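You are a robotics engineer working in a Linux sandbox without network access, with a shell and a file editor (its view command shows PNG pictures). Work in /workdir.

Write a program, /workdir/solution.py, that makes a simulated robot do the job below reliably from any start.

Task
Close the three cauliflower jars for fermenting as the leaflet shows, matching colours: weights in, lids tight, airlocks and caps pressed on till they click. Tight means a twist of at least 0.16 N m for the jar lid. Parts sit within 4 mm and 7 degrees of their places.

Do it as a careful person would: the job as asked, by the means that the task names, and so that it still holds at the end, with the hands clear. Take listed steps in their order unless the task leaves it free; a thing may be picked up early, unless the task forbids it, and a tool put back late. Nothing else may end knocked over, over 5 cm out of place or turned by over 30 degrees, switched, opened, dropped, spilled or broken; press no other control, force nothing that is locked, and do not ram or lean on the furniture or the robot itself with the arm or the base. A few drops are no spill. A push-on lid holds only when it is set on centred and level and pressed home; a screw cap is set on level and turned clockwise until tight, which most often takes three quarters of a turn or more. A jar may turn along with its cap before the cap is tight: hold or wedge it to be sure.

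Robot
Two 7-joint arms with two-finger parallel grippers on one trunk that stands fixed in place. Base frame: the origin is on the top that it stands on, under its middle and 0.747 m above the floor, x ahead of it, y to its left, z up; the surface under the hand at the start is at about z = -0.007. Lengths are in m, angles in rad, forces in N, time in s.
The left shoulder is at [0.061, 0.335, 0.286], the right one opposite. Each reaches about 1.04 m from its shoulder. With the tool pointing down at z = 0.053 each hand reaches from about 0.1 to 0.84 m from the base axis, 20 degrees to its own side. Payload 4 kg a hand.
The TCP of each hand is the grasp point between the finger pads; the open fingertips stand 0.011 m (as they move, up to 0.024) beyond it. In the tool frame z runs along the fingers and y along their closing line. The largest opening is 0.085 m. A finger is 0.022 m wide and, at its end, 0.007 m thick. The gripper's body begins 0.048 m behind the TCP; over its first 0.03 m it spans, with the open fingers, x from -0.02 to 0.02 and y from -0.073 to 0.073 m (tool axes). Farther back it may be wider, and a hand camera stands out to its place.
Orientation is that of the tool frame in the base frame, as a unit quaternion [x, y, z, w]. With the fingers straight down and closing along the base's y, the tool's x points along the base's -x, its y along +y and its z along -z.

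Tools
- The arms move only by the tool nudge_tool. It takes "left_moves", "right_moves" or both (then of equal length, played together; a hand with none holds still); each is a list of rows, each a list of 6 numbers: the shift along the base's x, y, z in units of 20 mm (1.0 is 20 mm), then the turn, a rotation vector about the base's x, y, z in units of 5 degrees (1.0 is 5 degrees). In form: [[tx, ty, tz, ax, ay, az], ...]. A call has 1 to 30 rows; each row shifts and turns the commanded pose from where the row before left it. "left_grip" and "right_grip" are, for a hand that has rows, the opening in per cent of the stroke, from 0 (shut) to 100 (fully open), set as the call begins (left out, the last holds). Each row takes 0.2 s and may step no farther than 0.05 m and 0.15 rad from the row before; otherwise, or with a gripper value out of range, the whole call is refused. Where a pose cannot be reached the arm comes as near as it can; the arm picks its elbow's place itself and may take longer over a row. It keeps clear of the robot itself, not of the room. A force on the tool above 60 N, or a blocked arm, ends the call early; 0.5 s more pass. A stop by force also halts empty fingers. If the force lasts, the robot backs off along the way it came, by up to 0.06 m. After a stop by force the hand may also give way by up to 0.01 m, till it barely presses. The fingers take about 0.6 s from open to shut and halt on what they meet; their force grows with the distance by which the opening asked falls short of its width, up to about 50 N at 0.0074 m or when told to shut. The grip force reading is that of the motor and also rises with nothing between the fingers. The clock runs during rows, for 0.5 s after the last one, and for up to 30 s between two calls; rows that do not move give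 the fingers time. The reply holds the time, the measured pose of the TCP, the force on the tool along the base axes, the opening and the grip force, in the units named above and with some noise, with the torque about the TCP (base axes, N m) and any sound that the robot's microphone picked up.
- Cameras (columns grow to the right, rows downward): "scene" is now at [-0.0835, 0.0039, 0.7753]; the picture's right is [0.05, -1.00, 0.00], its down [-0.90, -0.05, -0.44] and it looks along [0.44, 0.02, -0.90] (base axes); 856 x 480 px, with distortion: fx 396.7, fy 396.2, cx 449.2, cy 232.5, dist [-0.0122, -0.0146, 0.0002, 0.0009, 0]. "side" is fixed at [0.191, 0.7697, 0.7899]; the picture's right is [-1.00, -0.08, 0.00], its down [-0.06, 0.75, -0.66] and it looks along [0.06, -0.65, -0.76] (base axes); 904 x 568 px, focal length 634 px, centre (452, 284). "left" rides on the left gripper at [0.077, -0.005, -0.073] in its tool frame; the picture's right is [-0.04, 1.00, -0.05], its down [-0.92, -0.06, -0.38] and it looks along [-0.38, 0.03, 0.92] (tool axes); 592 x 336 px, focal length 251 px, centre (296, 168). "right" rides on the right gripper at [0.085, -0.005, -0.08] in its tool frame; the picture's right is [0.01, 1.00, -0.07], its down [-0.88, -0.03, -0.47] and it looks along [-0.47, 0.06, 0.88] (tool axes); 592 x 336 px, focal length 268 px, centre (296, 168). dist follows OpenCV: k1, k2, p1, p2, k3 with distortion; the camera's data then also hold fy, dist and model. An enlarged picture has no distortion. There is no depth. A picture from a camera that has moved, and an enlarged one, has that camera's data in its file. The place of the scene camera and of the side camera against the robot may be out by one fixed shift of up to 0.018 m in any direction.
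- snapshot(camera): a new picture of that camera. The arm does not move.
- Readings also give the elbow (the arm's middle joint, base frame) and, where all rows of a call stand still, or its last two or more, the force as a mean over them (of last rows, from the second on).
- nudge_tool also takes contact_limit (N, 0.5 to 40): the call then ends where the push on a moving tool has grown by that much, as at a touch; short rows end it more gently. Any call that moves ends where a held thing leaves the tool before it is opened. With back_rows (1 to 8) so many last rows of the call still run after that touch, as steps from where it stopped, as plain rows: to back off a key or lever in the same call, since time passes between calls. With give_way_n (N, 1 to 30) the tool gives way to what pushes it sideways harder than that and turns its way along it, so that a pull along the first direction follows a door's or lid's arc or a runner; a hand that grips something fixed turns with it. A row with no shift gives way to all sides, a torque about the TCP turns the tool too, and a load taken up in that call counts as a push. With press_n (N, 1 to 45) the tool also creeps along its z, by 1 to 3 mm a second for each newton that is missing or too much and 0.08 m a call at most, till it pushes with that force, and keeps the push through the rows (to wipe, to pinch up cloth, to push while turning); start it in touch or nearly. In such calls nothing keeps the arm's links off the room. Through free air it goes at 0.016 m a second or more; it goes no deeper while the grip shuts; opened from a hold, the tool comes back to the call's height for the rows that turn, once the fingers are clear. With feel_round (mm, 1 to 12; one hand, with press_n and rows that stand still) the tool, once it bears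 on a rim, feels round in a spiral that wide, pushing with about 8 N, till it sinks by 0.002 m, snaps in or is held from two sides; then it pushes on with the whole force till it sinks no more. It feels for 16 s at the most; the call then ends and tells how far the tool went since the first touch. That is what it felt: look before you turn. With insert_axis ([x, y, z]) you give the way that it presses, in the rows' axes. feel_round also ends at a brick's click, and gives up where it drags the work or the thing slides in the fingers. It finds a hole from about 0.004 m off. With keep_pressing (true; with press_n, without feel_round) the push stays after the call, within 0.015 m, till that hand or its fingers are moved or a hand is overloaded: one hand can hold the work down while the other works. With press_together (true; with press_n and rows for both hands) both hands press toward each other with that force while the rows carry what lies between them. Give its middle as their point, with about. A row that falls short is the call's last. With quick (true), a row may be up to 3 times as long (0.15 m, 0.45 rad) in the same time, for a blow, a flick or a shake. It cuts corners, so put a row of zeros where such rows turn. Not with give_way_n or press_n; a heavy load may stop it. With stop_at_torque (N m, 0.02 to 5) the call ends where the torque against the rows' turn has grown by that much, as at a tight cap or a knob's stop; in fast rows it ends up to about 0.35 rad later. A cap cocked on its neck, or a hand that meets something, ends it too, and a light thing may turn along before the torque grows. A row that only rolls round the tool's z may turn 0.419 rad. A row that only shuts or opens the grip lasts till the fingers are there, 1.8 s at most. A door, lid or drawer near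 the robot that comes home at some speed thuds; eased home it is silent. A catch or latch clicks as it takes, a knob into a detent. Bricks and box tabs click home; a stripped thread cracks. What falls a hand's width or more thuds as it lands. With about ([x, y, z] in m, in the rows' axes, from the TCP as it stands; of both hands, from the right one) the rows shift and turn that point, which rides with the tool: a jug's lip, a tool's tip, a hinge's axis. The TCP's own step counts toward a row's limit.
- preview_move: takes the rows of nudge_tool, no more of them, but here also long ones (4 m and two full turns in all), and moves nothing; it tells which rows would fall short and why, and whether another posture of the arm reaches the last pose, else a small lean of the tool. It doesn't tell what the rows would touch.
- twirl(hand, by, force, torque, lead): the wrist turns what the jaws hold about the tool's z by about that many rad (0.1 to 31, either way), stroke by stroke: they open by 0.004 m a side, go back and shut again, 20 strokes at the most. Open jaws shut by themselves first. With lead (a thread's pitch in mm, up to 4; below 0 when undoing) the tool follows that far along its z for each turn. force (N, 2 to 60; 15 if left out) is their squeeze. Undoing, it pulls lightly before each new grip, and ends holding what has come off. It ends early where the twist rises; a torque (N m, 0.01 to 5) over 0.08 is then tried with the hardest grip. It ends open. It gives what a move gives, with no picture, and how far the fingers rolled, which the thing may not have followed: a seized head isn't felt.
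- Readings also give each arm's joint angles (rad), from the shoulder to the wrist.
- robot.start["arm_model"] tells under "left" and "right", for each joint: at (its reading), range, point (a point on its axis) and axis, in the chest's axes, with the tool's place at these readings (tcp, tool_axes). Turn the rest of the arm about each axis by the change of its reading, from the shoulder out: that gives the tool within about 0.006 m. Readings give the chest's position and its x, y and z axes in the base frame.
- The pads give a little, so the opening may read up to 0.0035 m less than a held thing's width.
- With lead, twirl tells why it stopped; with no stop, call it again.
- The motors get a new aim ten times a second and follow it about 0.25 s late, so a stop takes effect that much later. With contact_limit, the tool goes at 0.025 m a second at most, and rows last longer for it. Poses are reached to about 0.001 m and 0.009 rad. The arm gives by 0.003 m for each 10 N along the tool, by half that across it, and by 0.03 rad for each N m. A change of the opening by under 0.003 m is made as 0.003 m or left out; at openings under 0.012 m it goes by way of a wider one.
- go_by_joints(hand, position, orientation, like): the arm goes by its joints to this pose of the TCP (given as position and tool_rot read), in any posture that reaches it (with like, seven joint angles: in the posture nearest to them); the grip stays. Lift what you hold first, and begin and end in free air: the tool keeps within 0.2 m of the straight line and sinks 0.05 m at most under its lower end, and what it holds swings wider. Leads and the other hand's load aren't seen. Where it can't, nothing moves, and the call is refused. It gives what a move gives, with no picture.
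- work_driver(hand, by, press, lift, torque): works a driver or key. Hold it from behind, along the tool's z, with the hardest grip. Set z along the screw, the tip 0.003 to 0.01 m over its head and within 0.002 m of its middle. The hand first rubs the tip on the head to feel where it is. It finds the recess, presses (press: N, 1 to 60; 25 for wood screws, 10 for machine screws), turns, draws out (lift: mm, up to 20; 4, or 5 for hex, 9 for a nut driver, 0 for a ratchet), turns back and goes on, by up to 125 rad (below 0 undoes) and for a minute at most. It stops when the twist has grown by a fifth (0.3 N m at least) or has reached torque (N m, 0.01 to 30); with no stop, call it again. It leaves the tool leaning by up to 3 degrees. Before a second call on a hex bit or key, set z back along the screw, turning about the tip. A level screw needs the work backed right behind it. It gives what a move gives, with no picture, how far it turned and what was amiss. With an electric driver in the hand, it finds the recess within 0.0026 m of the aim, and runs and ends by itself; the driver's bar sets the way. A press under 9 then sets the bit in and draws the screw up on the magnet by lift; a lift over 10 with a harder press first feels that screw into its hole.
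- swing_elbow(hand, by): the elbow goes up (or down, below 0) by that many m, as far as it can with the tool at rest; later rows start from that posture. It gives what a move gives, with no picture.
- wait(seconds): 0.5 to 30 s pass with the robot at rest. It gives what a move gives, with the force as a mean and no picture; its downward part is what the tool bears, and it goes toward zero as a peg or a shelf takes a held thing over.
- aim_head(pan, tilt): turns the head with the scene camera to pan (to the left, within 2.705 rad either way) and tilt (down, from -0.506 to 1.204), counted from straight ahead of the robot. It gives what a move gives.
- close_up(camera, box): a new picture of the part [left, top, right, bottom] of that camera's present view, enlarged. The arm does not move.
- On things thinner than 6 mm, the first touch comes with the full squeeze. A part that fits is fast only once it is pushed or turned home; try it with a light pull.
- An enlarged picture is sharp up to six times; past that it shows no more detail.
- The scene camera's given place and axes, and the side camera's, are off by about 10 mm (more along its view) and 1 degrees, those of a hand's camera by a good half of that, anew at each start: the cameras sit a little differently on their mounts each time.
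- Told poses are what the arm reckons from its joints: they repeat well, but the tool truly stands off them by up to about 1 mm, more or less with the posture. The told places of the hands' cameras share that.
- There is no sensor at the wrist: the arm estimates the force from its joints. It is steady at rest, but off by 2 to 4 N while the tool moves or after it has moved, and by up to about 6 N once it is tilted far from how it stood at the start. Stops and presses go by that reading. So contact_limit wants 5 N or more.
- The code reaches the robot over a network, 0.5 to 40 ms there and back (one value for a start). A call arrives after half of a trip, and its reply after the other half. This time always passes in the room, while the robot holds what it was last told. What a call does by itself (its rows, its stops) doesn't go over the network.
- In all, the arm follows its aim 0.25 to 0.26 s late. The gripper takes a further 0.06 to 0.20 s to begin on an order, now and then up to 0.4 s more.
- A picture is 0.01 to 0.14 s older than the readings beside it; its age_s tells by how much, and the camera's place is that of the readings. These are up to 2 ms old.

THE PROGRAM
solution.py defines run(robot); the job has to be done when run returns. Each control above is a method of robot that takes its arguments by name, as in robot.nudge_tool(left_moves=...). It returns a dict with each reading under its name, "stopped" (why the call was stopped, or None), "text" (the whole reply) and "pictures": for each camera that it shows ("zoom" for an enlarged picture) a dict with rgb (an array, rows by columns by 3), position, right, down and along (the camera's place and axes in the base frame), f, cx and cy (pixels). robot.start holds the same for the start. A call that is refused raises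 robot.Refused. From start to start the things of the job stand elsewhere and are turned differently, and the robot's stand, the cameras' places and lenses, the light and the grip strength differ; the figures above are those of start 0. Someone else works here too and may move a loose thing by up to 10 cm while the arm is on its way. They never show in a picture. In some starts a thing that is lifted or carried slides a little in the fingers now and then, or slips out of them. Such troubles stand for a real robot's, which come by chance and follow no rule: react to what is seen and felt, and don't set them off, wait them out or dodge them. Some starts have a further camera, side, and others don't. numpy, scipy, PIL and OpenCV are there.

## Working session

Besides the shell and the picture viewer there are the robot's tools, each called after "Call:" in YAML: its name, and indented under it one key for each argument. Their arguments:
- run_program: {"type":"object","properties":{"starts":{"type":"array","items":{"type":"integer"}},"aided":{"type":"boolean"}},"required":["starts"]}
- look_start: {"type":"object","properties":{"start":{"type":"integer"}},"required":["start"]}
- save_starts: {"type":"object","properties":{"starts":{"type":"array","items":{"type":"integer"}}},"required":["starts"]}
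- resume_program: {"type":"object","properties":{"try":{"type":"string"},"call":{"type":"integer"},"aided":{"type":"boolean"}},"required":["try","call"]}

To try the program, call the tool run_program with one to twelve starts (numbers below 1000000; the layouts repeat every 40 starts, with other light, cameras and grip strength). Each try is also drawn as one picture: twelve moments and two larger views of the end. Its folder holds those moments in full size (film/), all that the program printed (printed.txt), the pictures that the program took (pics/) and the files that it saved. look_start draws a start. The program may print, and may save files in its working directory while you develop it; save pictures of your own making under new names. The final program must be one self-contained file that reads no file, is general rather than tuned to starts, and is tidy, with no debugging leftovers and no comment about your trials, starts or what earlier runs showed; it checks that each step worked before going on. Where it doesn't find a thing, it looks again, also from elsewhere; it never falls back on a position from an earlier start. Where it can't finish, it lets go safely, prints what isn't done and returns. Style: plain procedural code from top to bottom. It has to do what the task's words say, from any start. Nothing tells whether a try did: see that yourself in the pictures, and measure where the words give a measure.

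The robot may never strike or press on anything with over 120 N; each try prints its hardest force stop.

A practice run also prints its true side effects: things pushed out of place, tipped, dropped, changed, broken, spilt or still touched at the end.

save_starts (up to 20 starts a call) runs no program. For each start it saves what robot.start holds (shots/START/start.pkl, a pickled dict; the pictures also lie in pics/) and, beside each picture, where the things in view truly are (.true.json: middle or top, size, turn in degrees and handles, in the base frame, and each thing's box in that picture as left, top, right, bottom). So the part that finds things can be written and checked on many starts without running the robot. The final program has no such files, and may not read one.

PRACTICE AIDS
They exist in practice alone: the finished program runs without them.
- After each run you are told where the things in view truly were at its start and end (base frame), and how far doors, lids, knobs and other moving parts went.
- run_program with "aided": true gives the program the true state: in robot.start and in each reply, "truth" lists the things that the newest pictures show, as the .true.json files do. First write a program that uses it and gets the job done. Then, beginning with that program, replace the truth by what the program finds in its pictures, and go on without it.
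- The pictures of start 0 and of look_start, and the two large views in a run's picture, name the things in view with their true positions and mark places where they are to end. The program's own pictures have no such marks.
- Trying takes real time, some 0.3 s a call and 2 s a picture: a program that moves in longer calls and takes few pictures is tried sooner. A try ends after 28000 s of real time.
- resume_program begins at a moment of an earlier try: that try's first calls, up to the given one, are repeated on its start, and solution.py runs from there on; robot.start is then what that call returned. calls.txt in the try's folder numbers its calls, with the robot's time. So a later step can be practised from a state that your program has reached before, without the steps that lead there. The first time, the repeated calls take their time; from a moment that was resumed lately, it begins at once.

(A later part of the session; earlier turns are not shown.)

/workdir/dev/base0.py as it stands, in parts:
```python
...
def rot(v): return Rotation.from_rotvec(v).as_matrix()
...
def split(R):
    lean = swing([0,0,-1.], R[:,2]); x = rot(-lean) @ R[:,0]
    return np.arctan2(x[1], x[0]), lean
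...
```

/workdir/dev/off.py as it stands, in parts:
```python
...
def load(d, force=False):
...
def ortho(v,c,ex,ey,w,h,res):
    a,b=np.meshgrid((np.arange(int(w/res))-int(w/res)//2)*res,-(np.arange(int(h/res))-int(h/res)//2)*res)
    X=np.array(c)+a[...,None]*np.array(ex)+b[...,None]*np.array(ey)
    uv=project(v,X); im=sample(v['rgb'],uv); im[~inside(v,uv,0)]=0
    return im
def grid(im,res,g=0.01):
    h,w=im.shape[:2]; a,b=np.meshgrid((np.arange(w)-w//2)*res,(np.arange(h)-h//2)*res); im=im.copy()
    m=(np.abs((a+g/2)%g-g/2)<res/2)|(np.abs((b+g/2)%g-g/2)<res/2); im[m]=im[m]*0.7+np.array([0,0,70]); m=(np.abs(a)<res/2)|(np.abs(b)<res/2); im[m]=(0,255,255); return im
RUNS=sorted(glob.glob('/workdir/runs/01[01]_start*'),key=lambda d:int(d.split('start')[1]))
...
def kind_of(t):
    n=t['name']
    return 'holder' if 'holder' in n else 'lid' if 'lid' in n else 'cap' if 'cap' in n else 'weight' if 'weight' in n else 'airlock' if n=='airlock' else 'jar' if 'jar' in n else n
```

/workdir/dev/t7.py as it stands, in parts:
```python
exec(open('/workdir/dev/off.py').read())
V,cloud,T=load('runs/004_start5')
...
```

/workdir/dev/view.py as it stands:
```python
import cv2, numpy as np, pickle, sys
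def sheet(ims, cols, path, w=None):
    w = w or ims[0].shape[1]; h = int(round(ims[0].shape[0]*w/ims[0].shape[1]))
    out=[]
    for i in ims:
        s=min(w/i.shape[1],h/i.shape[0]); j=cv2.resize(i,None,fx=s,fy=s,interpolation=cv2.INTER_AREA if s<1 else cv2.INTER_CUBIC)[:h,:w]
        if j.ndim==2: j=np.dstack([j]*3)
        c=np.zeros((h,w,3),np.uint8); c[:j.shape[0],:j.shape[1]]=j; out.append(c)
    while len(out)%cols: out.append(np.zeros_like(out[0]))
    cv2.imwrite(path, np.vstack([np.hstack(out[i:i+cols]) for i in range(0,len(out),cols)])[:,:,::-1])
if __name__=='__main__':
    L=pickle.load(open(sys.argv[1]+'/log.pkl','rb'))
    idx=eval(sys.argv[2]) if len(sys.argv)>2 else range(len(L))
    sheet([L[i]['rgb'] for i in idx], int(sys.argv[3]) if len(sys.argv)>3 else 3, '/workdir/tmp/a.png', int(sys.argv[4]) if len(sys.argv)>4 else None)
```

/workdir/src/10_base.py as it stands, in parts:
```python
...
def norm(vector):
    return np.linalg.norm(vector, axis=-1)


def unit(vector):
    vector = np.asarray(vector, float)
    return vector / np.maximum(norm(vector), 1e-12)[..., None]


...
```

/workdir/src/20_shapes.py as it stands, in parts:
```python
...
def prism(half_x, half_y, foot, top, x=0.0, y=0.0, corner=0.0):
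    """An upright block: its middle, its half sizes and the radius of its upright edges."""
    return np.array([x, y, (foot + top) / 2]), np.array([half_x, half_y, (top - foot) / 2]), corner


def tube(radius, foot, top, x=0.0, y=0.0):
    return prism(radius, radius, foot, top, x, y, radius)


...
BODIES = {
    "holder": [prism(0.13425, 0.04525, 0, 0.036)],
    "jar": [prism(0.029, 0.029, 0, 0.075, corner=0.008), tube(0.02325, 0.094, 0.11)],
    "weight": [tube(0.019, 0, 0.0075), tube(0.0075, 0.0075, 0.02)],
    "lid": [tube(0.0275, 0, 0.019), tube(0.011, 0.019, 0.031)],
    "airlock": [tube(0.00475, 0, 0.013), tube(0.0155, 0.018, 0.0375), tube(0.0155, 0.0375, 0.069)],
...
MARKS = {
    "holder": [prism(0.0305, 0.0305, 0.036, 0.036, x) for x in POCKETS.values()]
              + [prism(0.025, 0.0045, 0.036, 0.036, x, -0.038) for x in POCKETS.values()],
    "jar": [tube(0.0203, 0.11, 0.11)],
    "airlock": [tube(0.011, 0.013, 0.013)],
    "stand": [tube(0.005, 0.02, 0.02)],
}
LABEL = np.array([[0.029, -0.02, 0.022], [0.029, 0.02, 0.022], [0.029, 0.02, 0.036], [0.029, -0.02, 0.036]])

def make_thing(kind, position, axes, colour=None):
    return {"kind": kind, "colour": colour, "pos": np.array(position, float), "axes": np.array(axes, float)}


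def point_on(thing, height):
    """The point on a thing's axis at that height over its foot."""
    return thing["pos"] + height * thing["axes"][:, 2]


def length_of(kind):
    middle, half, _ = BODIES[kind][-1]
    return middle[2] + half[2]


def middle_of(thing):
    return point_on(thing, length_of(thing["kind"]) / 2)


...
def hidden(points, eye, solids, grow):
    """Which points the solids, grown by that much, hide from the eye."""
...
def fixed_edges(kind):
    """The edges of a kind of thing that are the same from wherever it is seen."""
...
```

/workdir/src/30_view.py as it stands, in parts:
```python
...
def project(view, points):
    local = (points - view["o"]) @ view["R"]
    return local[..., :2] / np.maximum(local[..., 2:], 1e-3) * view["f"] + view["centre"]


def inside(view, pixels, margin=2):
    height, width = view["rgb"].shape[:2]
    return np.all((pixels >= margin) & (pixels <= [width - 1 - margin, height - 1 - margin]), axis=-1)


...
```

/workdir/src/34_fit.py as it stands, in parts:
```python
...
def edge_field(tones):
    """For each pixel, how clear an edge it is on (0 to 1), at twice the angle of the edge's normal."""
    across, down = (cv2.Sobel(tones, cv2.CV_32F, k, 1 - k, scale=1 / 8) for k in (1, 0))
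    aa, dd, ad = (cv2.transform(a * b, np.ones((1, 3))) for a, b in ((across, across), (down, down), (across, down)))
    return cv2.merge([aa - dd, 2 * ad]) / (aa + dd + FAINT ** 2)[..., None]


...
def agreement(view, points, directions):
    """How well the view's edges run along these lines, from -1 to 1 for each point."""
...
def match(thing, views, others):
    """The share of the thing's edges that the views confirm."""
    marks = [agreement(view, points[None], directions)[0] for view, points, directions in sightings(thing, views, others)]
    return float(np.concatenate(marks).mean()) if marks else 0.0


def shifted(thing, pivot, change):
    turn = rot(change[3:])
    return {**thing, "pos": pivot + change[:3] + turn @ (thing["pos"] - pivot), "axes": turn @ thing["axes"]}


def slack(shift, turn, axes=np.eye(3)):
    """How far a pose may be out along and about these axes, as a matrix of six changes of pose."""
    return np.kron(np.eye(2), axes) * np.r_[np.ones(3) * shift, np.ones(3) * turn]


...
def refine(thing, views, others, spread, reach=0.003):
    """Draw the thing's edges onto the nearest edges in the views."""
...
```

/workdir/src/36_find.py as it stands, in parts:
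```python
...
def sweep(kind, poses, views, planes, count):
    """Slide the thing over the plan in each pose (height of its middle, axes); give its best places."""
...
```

View /workdir/tmp/a.png

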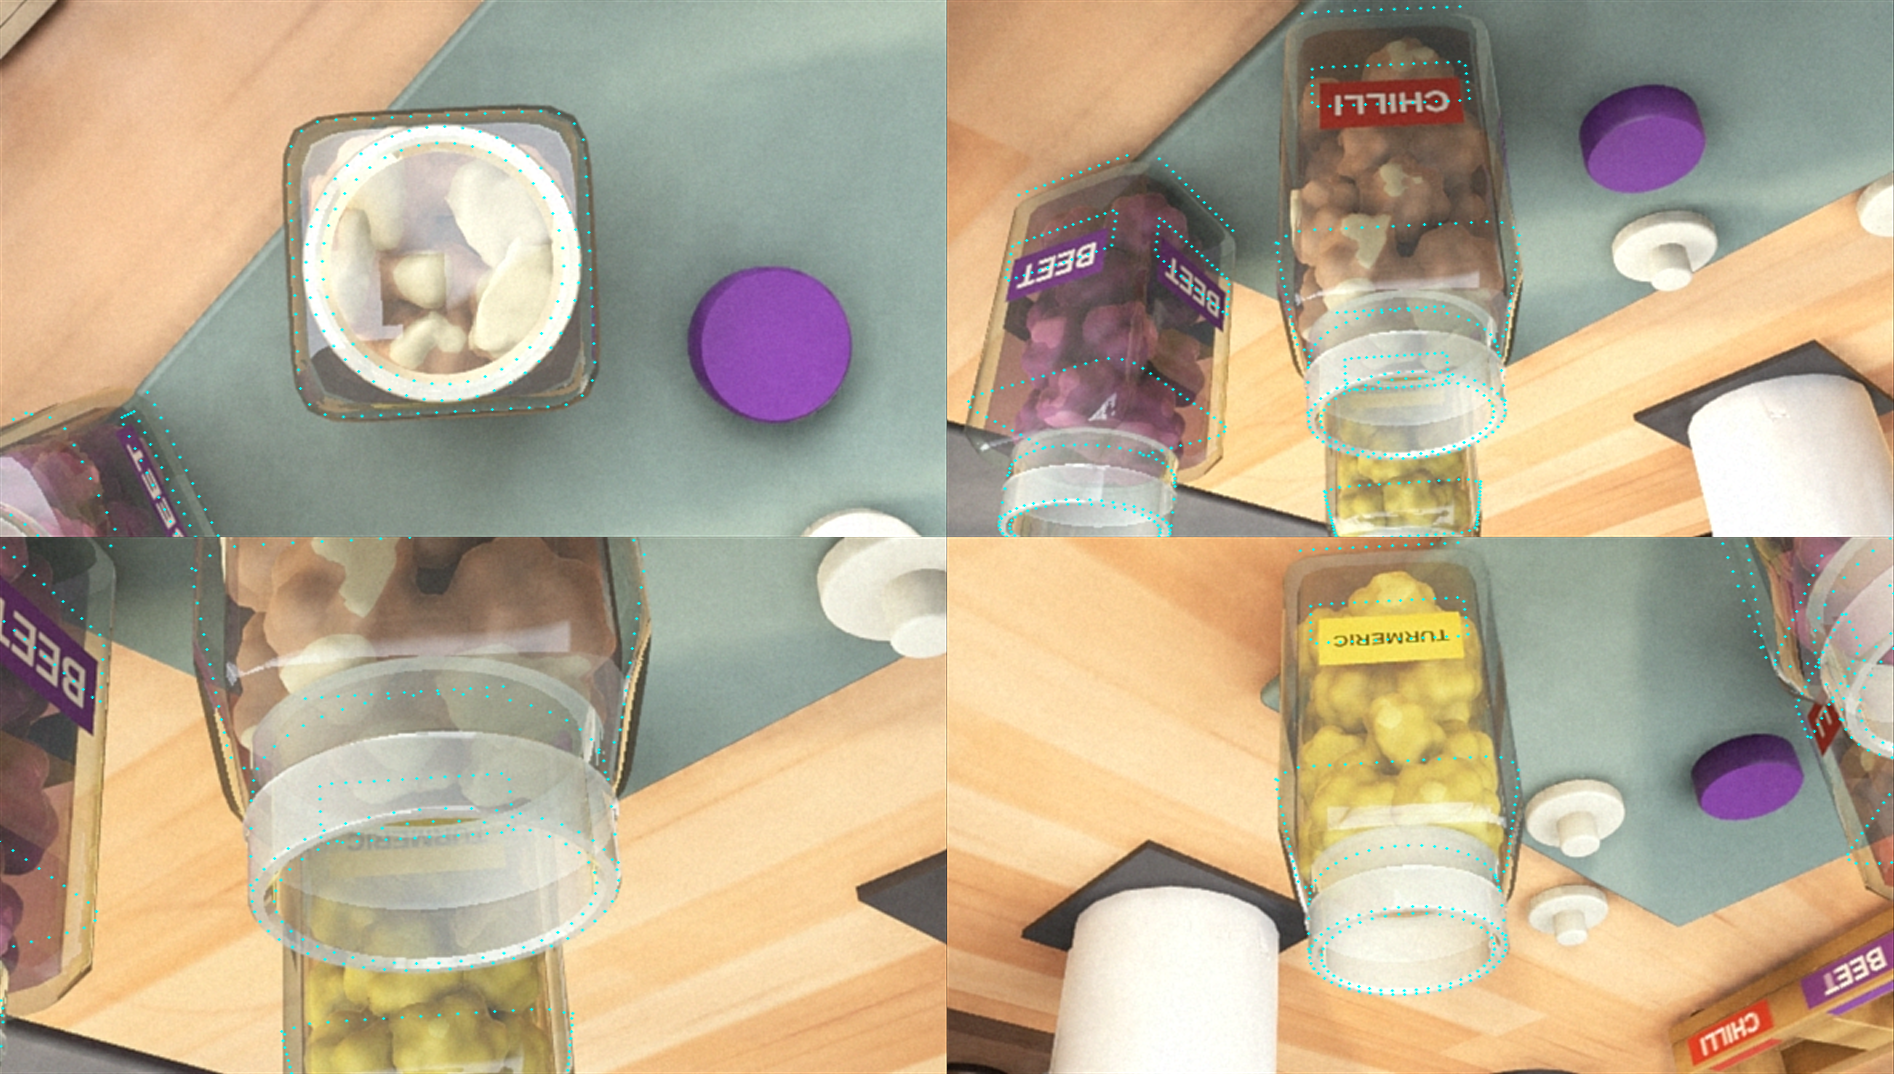

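```bash
cd /workdir; cat > dev/t8.py <<'EOF'
exec(open('/workdir/dev/off.py').read())
def tt(x): 
    return make_thing(kind_of(x),np.array(x['centre'])-UP*length_of(kind_of(x))/2,rot(UP*np.radians(x['yaw'])))
rs=np.arange(0.015,0.035,0.0005); zs=np.arange(-0.005,0.12,0.001)
A=np.zeros((len(zs),len(rs))); B=A.copy(); C=A.copy(); n=0; F=0; m=0
for d in RUNS:
    V,cloud,T=load(d)
    for x in T:
        if kind_of(x)!='jar' or x['tilt']>0: continue
        t=tt(x)
        for v in V:
            if not inside(v,project(v,np.array([t['pos'],point_on(t,0.11)])),25).all() or hidden(middle_of(t)[None],v['o'],v['cover'],0.01)[0]: continue
            if norm(v['o'][:2]-t['pos'][:2])>0.3: continue
            a=np.arange(0,6.28,0.15); o=np.column_stack([np.cos(a),np.sin(a),0*a]); D=np.cross(UP,o)
            P=t['pos']+rs[None,:,None,None]*o+zs[:,None,None,None]*UP
            A+=agreement(v,P.reshape(-1,len(a),3),D).mean(1).reshape(A.shape); n+=1
            for k in range(4):
                R=t['axes']@rot(UP*k*np.pi/2); s=np.linspace(-0.015,0.015,10)
                P=t['pos']+rs[None,:,None,None]*R[:,0]+zs[:,None,None,None]*UP+s[:,None]*R[:,1]
                c=unit(v['o']-t['pos']-0.029*R[:,0])@R[:,0]
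                g=agreement(v,P.reshape(-1,len(s),3),R[:,1]).mean(1).reshape(A.shape)/2
                if c>0.1: B+=g
                elif c<0: C+=g
                if c>0.35:
                    F=F+edge_field(np.log(ortho(v,t['pos']+0.029*R[:,0]+0.0575*UP,R[:,1],UP,0.08,0.125,0.0002).astype(np.float32)+25)*3); m+=1
ims=[]
for M in (A,B,C):
    im=cv2.resize(cv2.applyColorMap(np.clip(M/M.max()*255,0,255).astype(np.uint8)[::-1],cv2.COLORMAP_TURBO)[:,:,::-1],(400,625),interpolation=cv2.INTER_NEAREST)
    for z in range(0,120,10): cv2.putText(im,'-%d'%z,(0,int((119.5-z)*5)+4),0,0.4,(255,255,255))
    for r in range(16,35,2): cv2.putText(im,'|%d'%r,(int((r-14.75)*20)-2,620),0,0.35,(255,255,255))
    ims.append(im)
ims.append(np.clip(norm(F/m)*500,0,255).astype(np.uint8))
sheet(ims,4,'/workdir/tmp/a.png')
f=(F/m); print(np.round(f[400:440,:,0].mean(0)[90:130:2],2)); print((0.12-0.0002*np.argsort(f[:,140:260,0].mean(1))[:14]).round(4))
EOF
python3 dev/t8.py
```

```text
[0.51 0.5  0.52 0.55 0.59 0.65 0.69 0.72 0.74 0.74 0.75 0.74 0.7  0.67 0.63 0.62 0.61 0.6  0.54 0.45]
[0.0964 0.0966 0.0414 0.0416 0.0968 0.0962 0.043  0.0412 0.0432 0.0428 0.0426 0.042  0.097  0.0418]
```

View /workdir/tmp/a.png

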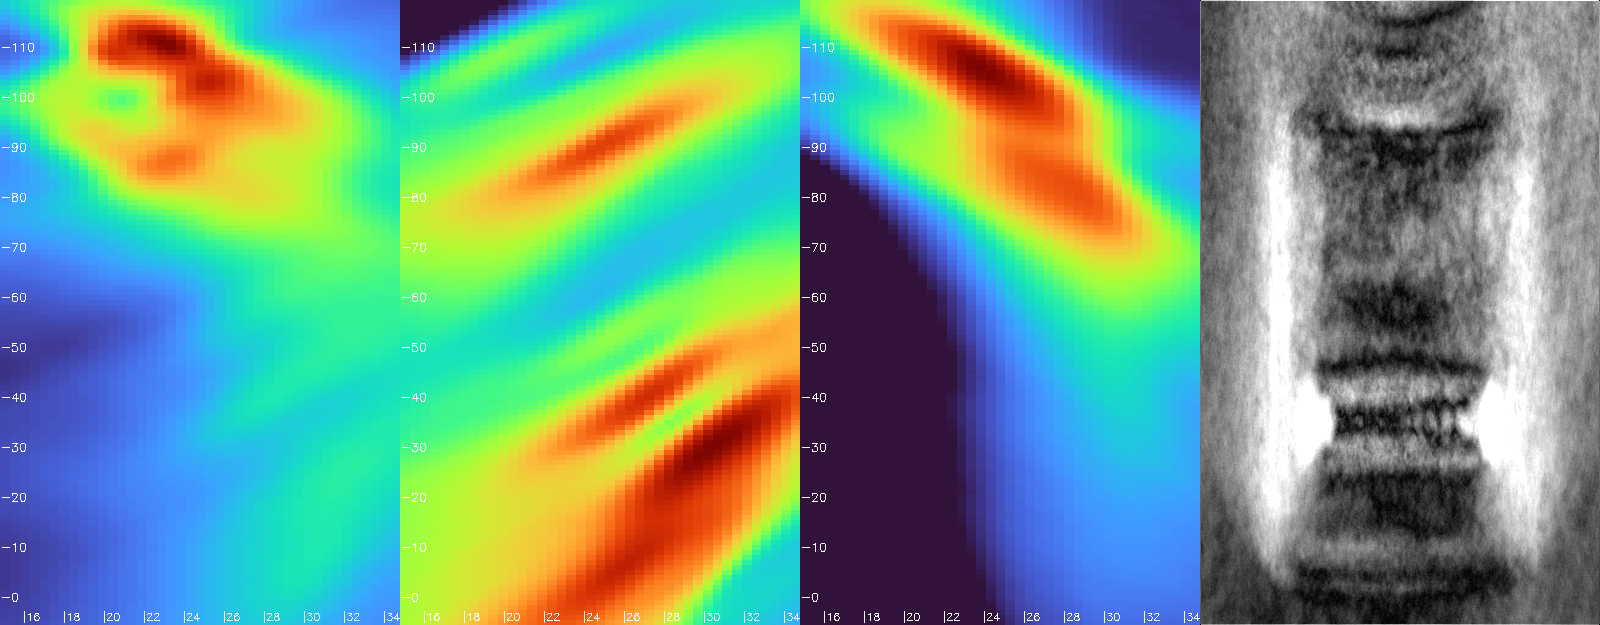

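```bash
cd /workdir; python3 - <<'EOF'
s=open('src/20_shapes.py').read()
s=s.replace('[prism(0.029, 0.029, 0, 0.075, corner=0.008), tube(0.02325, 0.094, 0.11)]','[prism(0.029, 0.029, 0.004, 0.079, corner=0.009), tube(0.023, 0.087, 0.11)]')
s=s.replace('[[0.029, -0.02, 0.022], [0.029, 0.02, 0.022], [0.029, 0.02, 0.036], [0.029, -0.02, 0.036]]','[[0.029, -0.018, 0.029], [0.029, 0.018, 0.029], [0.029, 0.018, 0.043], [0.029, -0.018, 0.043]]')
open('src/20_shapes.py','w').write(s)
EOF
cat > dev/t9.py <<'EOF'
exec(open('/workdir/dev/off.py').read())
from scipy.optimize import minimize
ims=[]
for d in RUNS[:8]:
    V,cloud,T=load(d); planes={}
    z=[t for t in T if 'holder' in t['name']][0]['foot_top_z'][0]
    out=[]
    for kind,sg in (('small board',1),('large board',-1),('press',-1),('stand',-1)):
        L=length_of(kind); b0=BODIES[kind]
        c=sweep(kind,[(z+L/2+(0.008 if kind=='stand' else 0),rot(UP*a)) for a in np.radians(np.arange(0,180 if kind!='stand' else 1,2))],V,planes,12)
        c=[k for k in c if k['pos'][1]*sg>0 and (kind!='press' or k['pos'][0]>0.48) and (kind!='stand' or min(norm(np.array(x['centre'][:2])-k['pos'][:2]) for x in T)>0.02)][0]
        c=refine(c,V,[],slack([0.01,0.01,0],[0,0,0.1]),0.008 if kind!='stand' else 0.002)
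        def f(p):
            h=b0[0][1]; BODIES[kind]=[prism(h[0]+p[0]/1e3,h[1]+p[1]/1e3,0,L+p[2]/1e3,corner=b0[0][2])] if kind!='stand' else [tube(h[0]+p[0]/1e3,0,L+p[2]/1e3)]
            if kind=='stand': MARKS[kind]=[tube(0.005+p[1]/1e3,L+p[2]/1e3,L+p[2]/1e3)]
            fixed_edges.cache_clear()
            return -match(shifted(c,c['pos'],np.r_[p[3:5]/1e3,0,0,0,0]),V,[])
        r=minimize(f,np.zeros(5),method='Nelder-Mead',options=dict(initial_simplex=np.vstack([np.zeros(5),np.eye(5)*(3 if kind!='stand' else 1)]),maxfev=120))
        out.append('%s %s %.2f'%(kind,r.x[:3].round(1),-r.fun)); BODIES[kind]=b0; MARKS['stand']=[tube(0.005,0.02,0.02)]; fixed_edges.cache_clear()
        if kind=='press':
            c=shifted(c,c['pos'],np.r_[r.x[3:5]/1e3,0,0,0,0])
            v=max([v for v in V if v['hand']=='right'],key=lambda v:unit(c['pos']-v['o'])@v['R'][:,2]-norm(c['pos']-v['o']))
            ims.append(grid((255*(ortho(v,c['pos']+UP*(L+r.x[2]/1e3),c['axes'][:,0],c['axes'][:,1],0.32,0.22,0.0007)/255)**0.6).astype(np.uint8),0.0007,0.02))
    print(d[-7:],*out)
sheet(ims,4,'/workdir/tmp/a.png')
EOF
time python3 dev/t9.py
```

```text
_start0 small board [ 0.1 -0.2 -1.9] 0.76 large board [ 2.8 -0.7 -2.5] 0.84 press [-0.3 -7.2 -6.6] 0.70 stand [ 1.2  0.4 -0.8] 0.41
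_start1 small board [-0.2 -0.7 -0.8] 0.71 large board [ 2.9 -0.2 -4.1] 0.63 press [-10.1  -3.1  -0.9] 0.70 stand [ 1.2  1.2 -1. ] 0.61Traceback (most recent call last):
  File "/workdir/dev/t9.py", line 11, in <module>
    c=[k for k in c if k['pos'][1]*sg>0 and (kind!='press' or k['pos'][0]>0.48) and (kind!='stand' or min(norm(np.array(x['centre'][:2])-k['pos'][:2]) for x in T)>0.02)][0]
      ~~~~~~~~~~~~~~~~~~~~~~~~~~~~~~~~~~~~~~~~~~~~~~~~~~~~~~~~~~~~~~~~~~~~~~~~~~~~~~~~~~~~~~~~~~~~~~~~~~~~~~~~~~~~~~~~~~~~~~~~~~~~~~~~~~~~~~~~~~~~~~~~~~~~~~~~~~~~~~~~~~~^^^
IndexError: list index out of range

real	0m14.197s
user	0m14.436s
sys	0m0.228s
```

View /workdir/tmp/a.png

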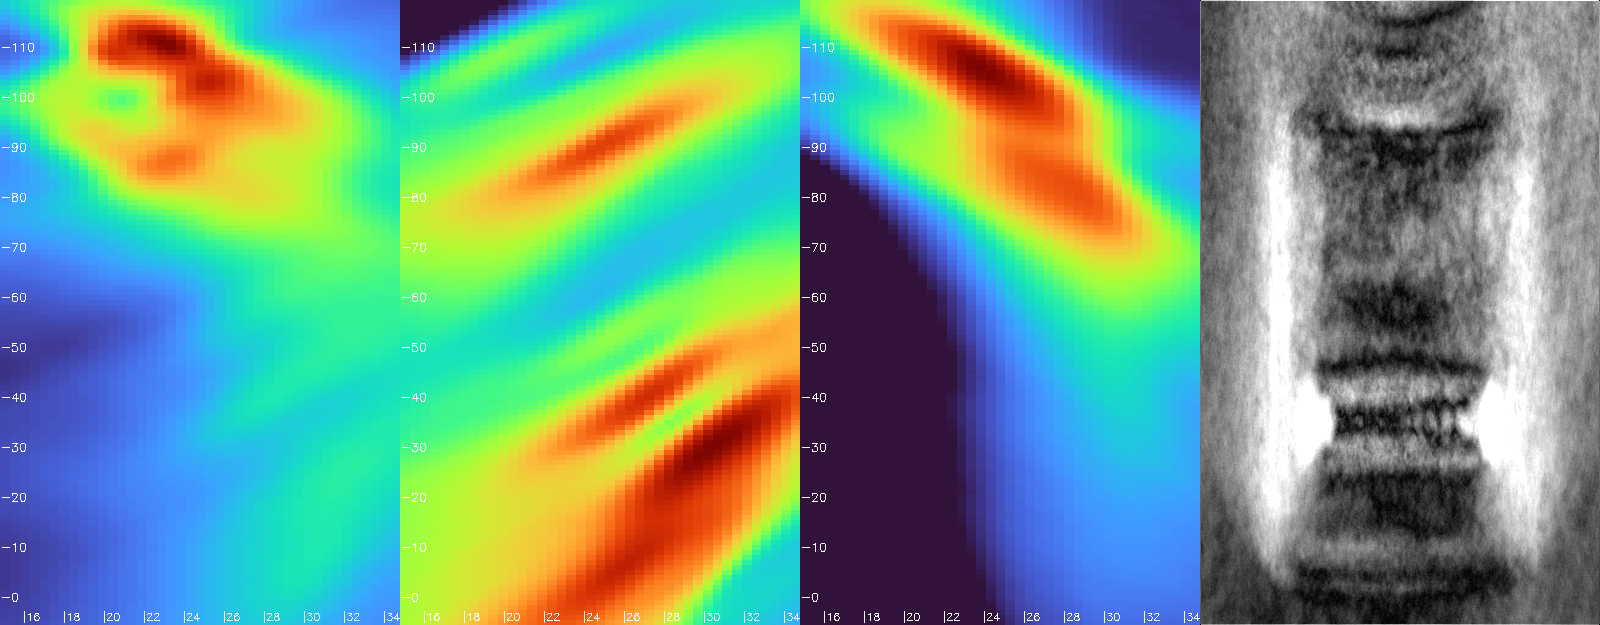

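```bash
cd /workdir; cat > dev/t9.py <<'EOF'
exec(open('/workdir/dev/off.py').read())
import warnings; warnings.simplefilter('ignore')
ims=[]
for d in RUNS:
    V,cloud,T=load(d)
    z=[t for t in T if 'holder' in t['name']][0]['foot_top_z'][0]
    st=np.array([ortho(v,[.55,-.37,z+0.026],[0,-1,0],[1,0,0],.66,.5,.00175) for v in V if v['hand']=='right']).astype(np.float32); st[st.sum(-1)==0]=np.nan
    im=np.nan_to_num(np.nanmedian(st,axis=0)); im=(255*(im/255)**0.6).astype(np.uint8).copy()
    cv2.putText(im,d.split('start')[1],(5,20),0,0.6,(255,255,255))
    ims.append(im)
sheet(ims,5,'/workdir/tmp/a.png')
EOF
time python3 dev/t9.py
```

```text
real	0m5.728s
user	0m5.802s
sys	0m0.208s
```

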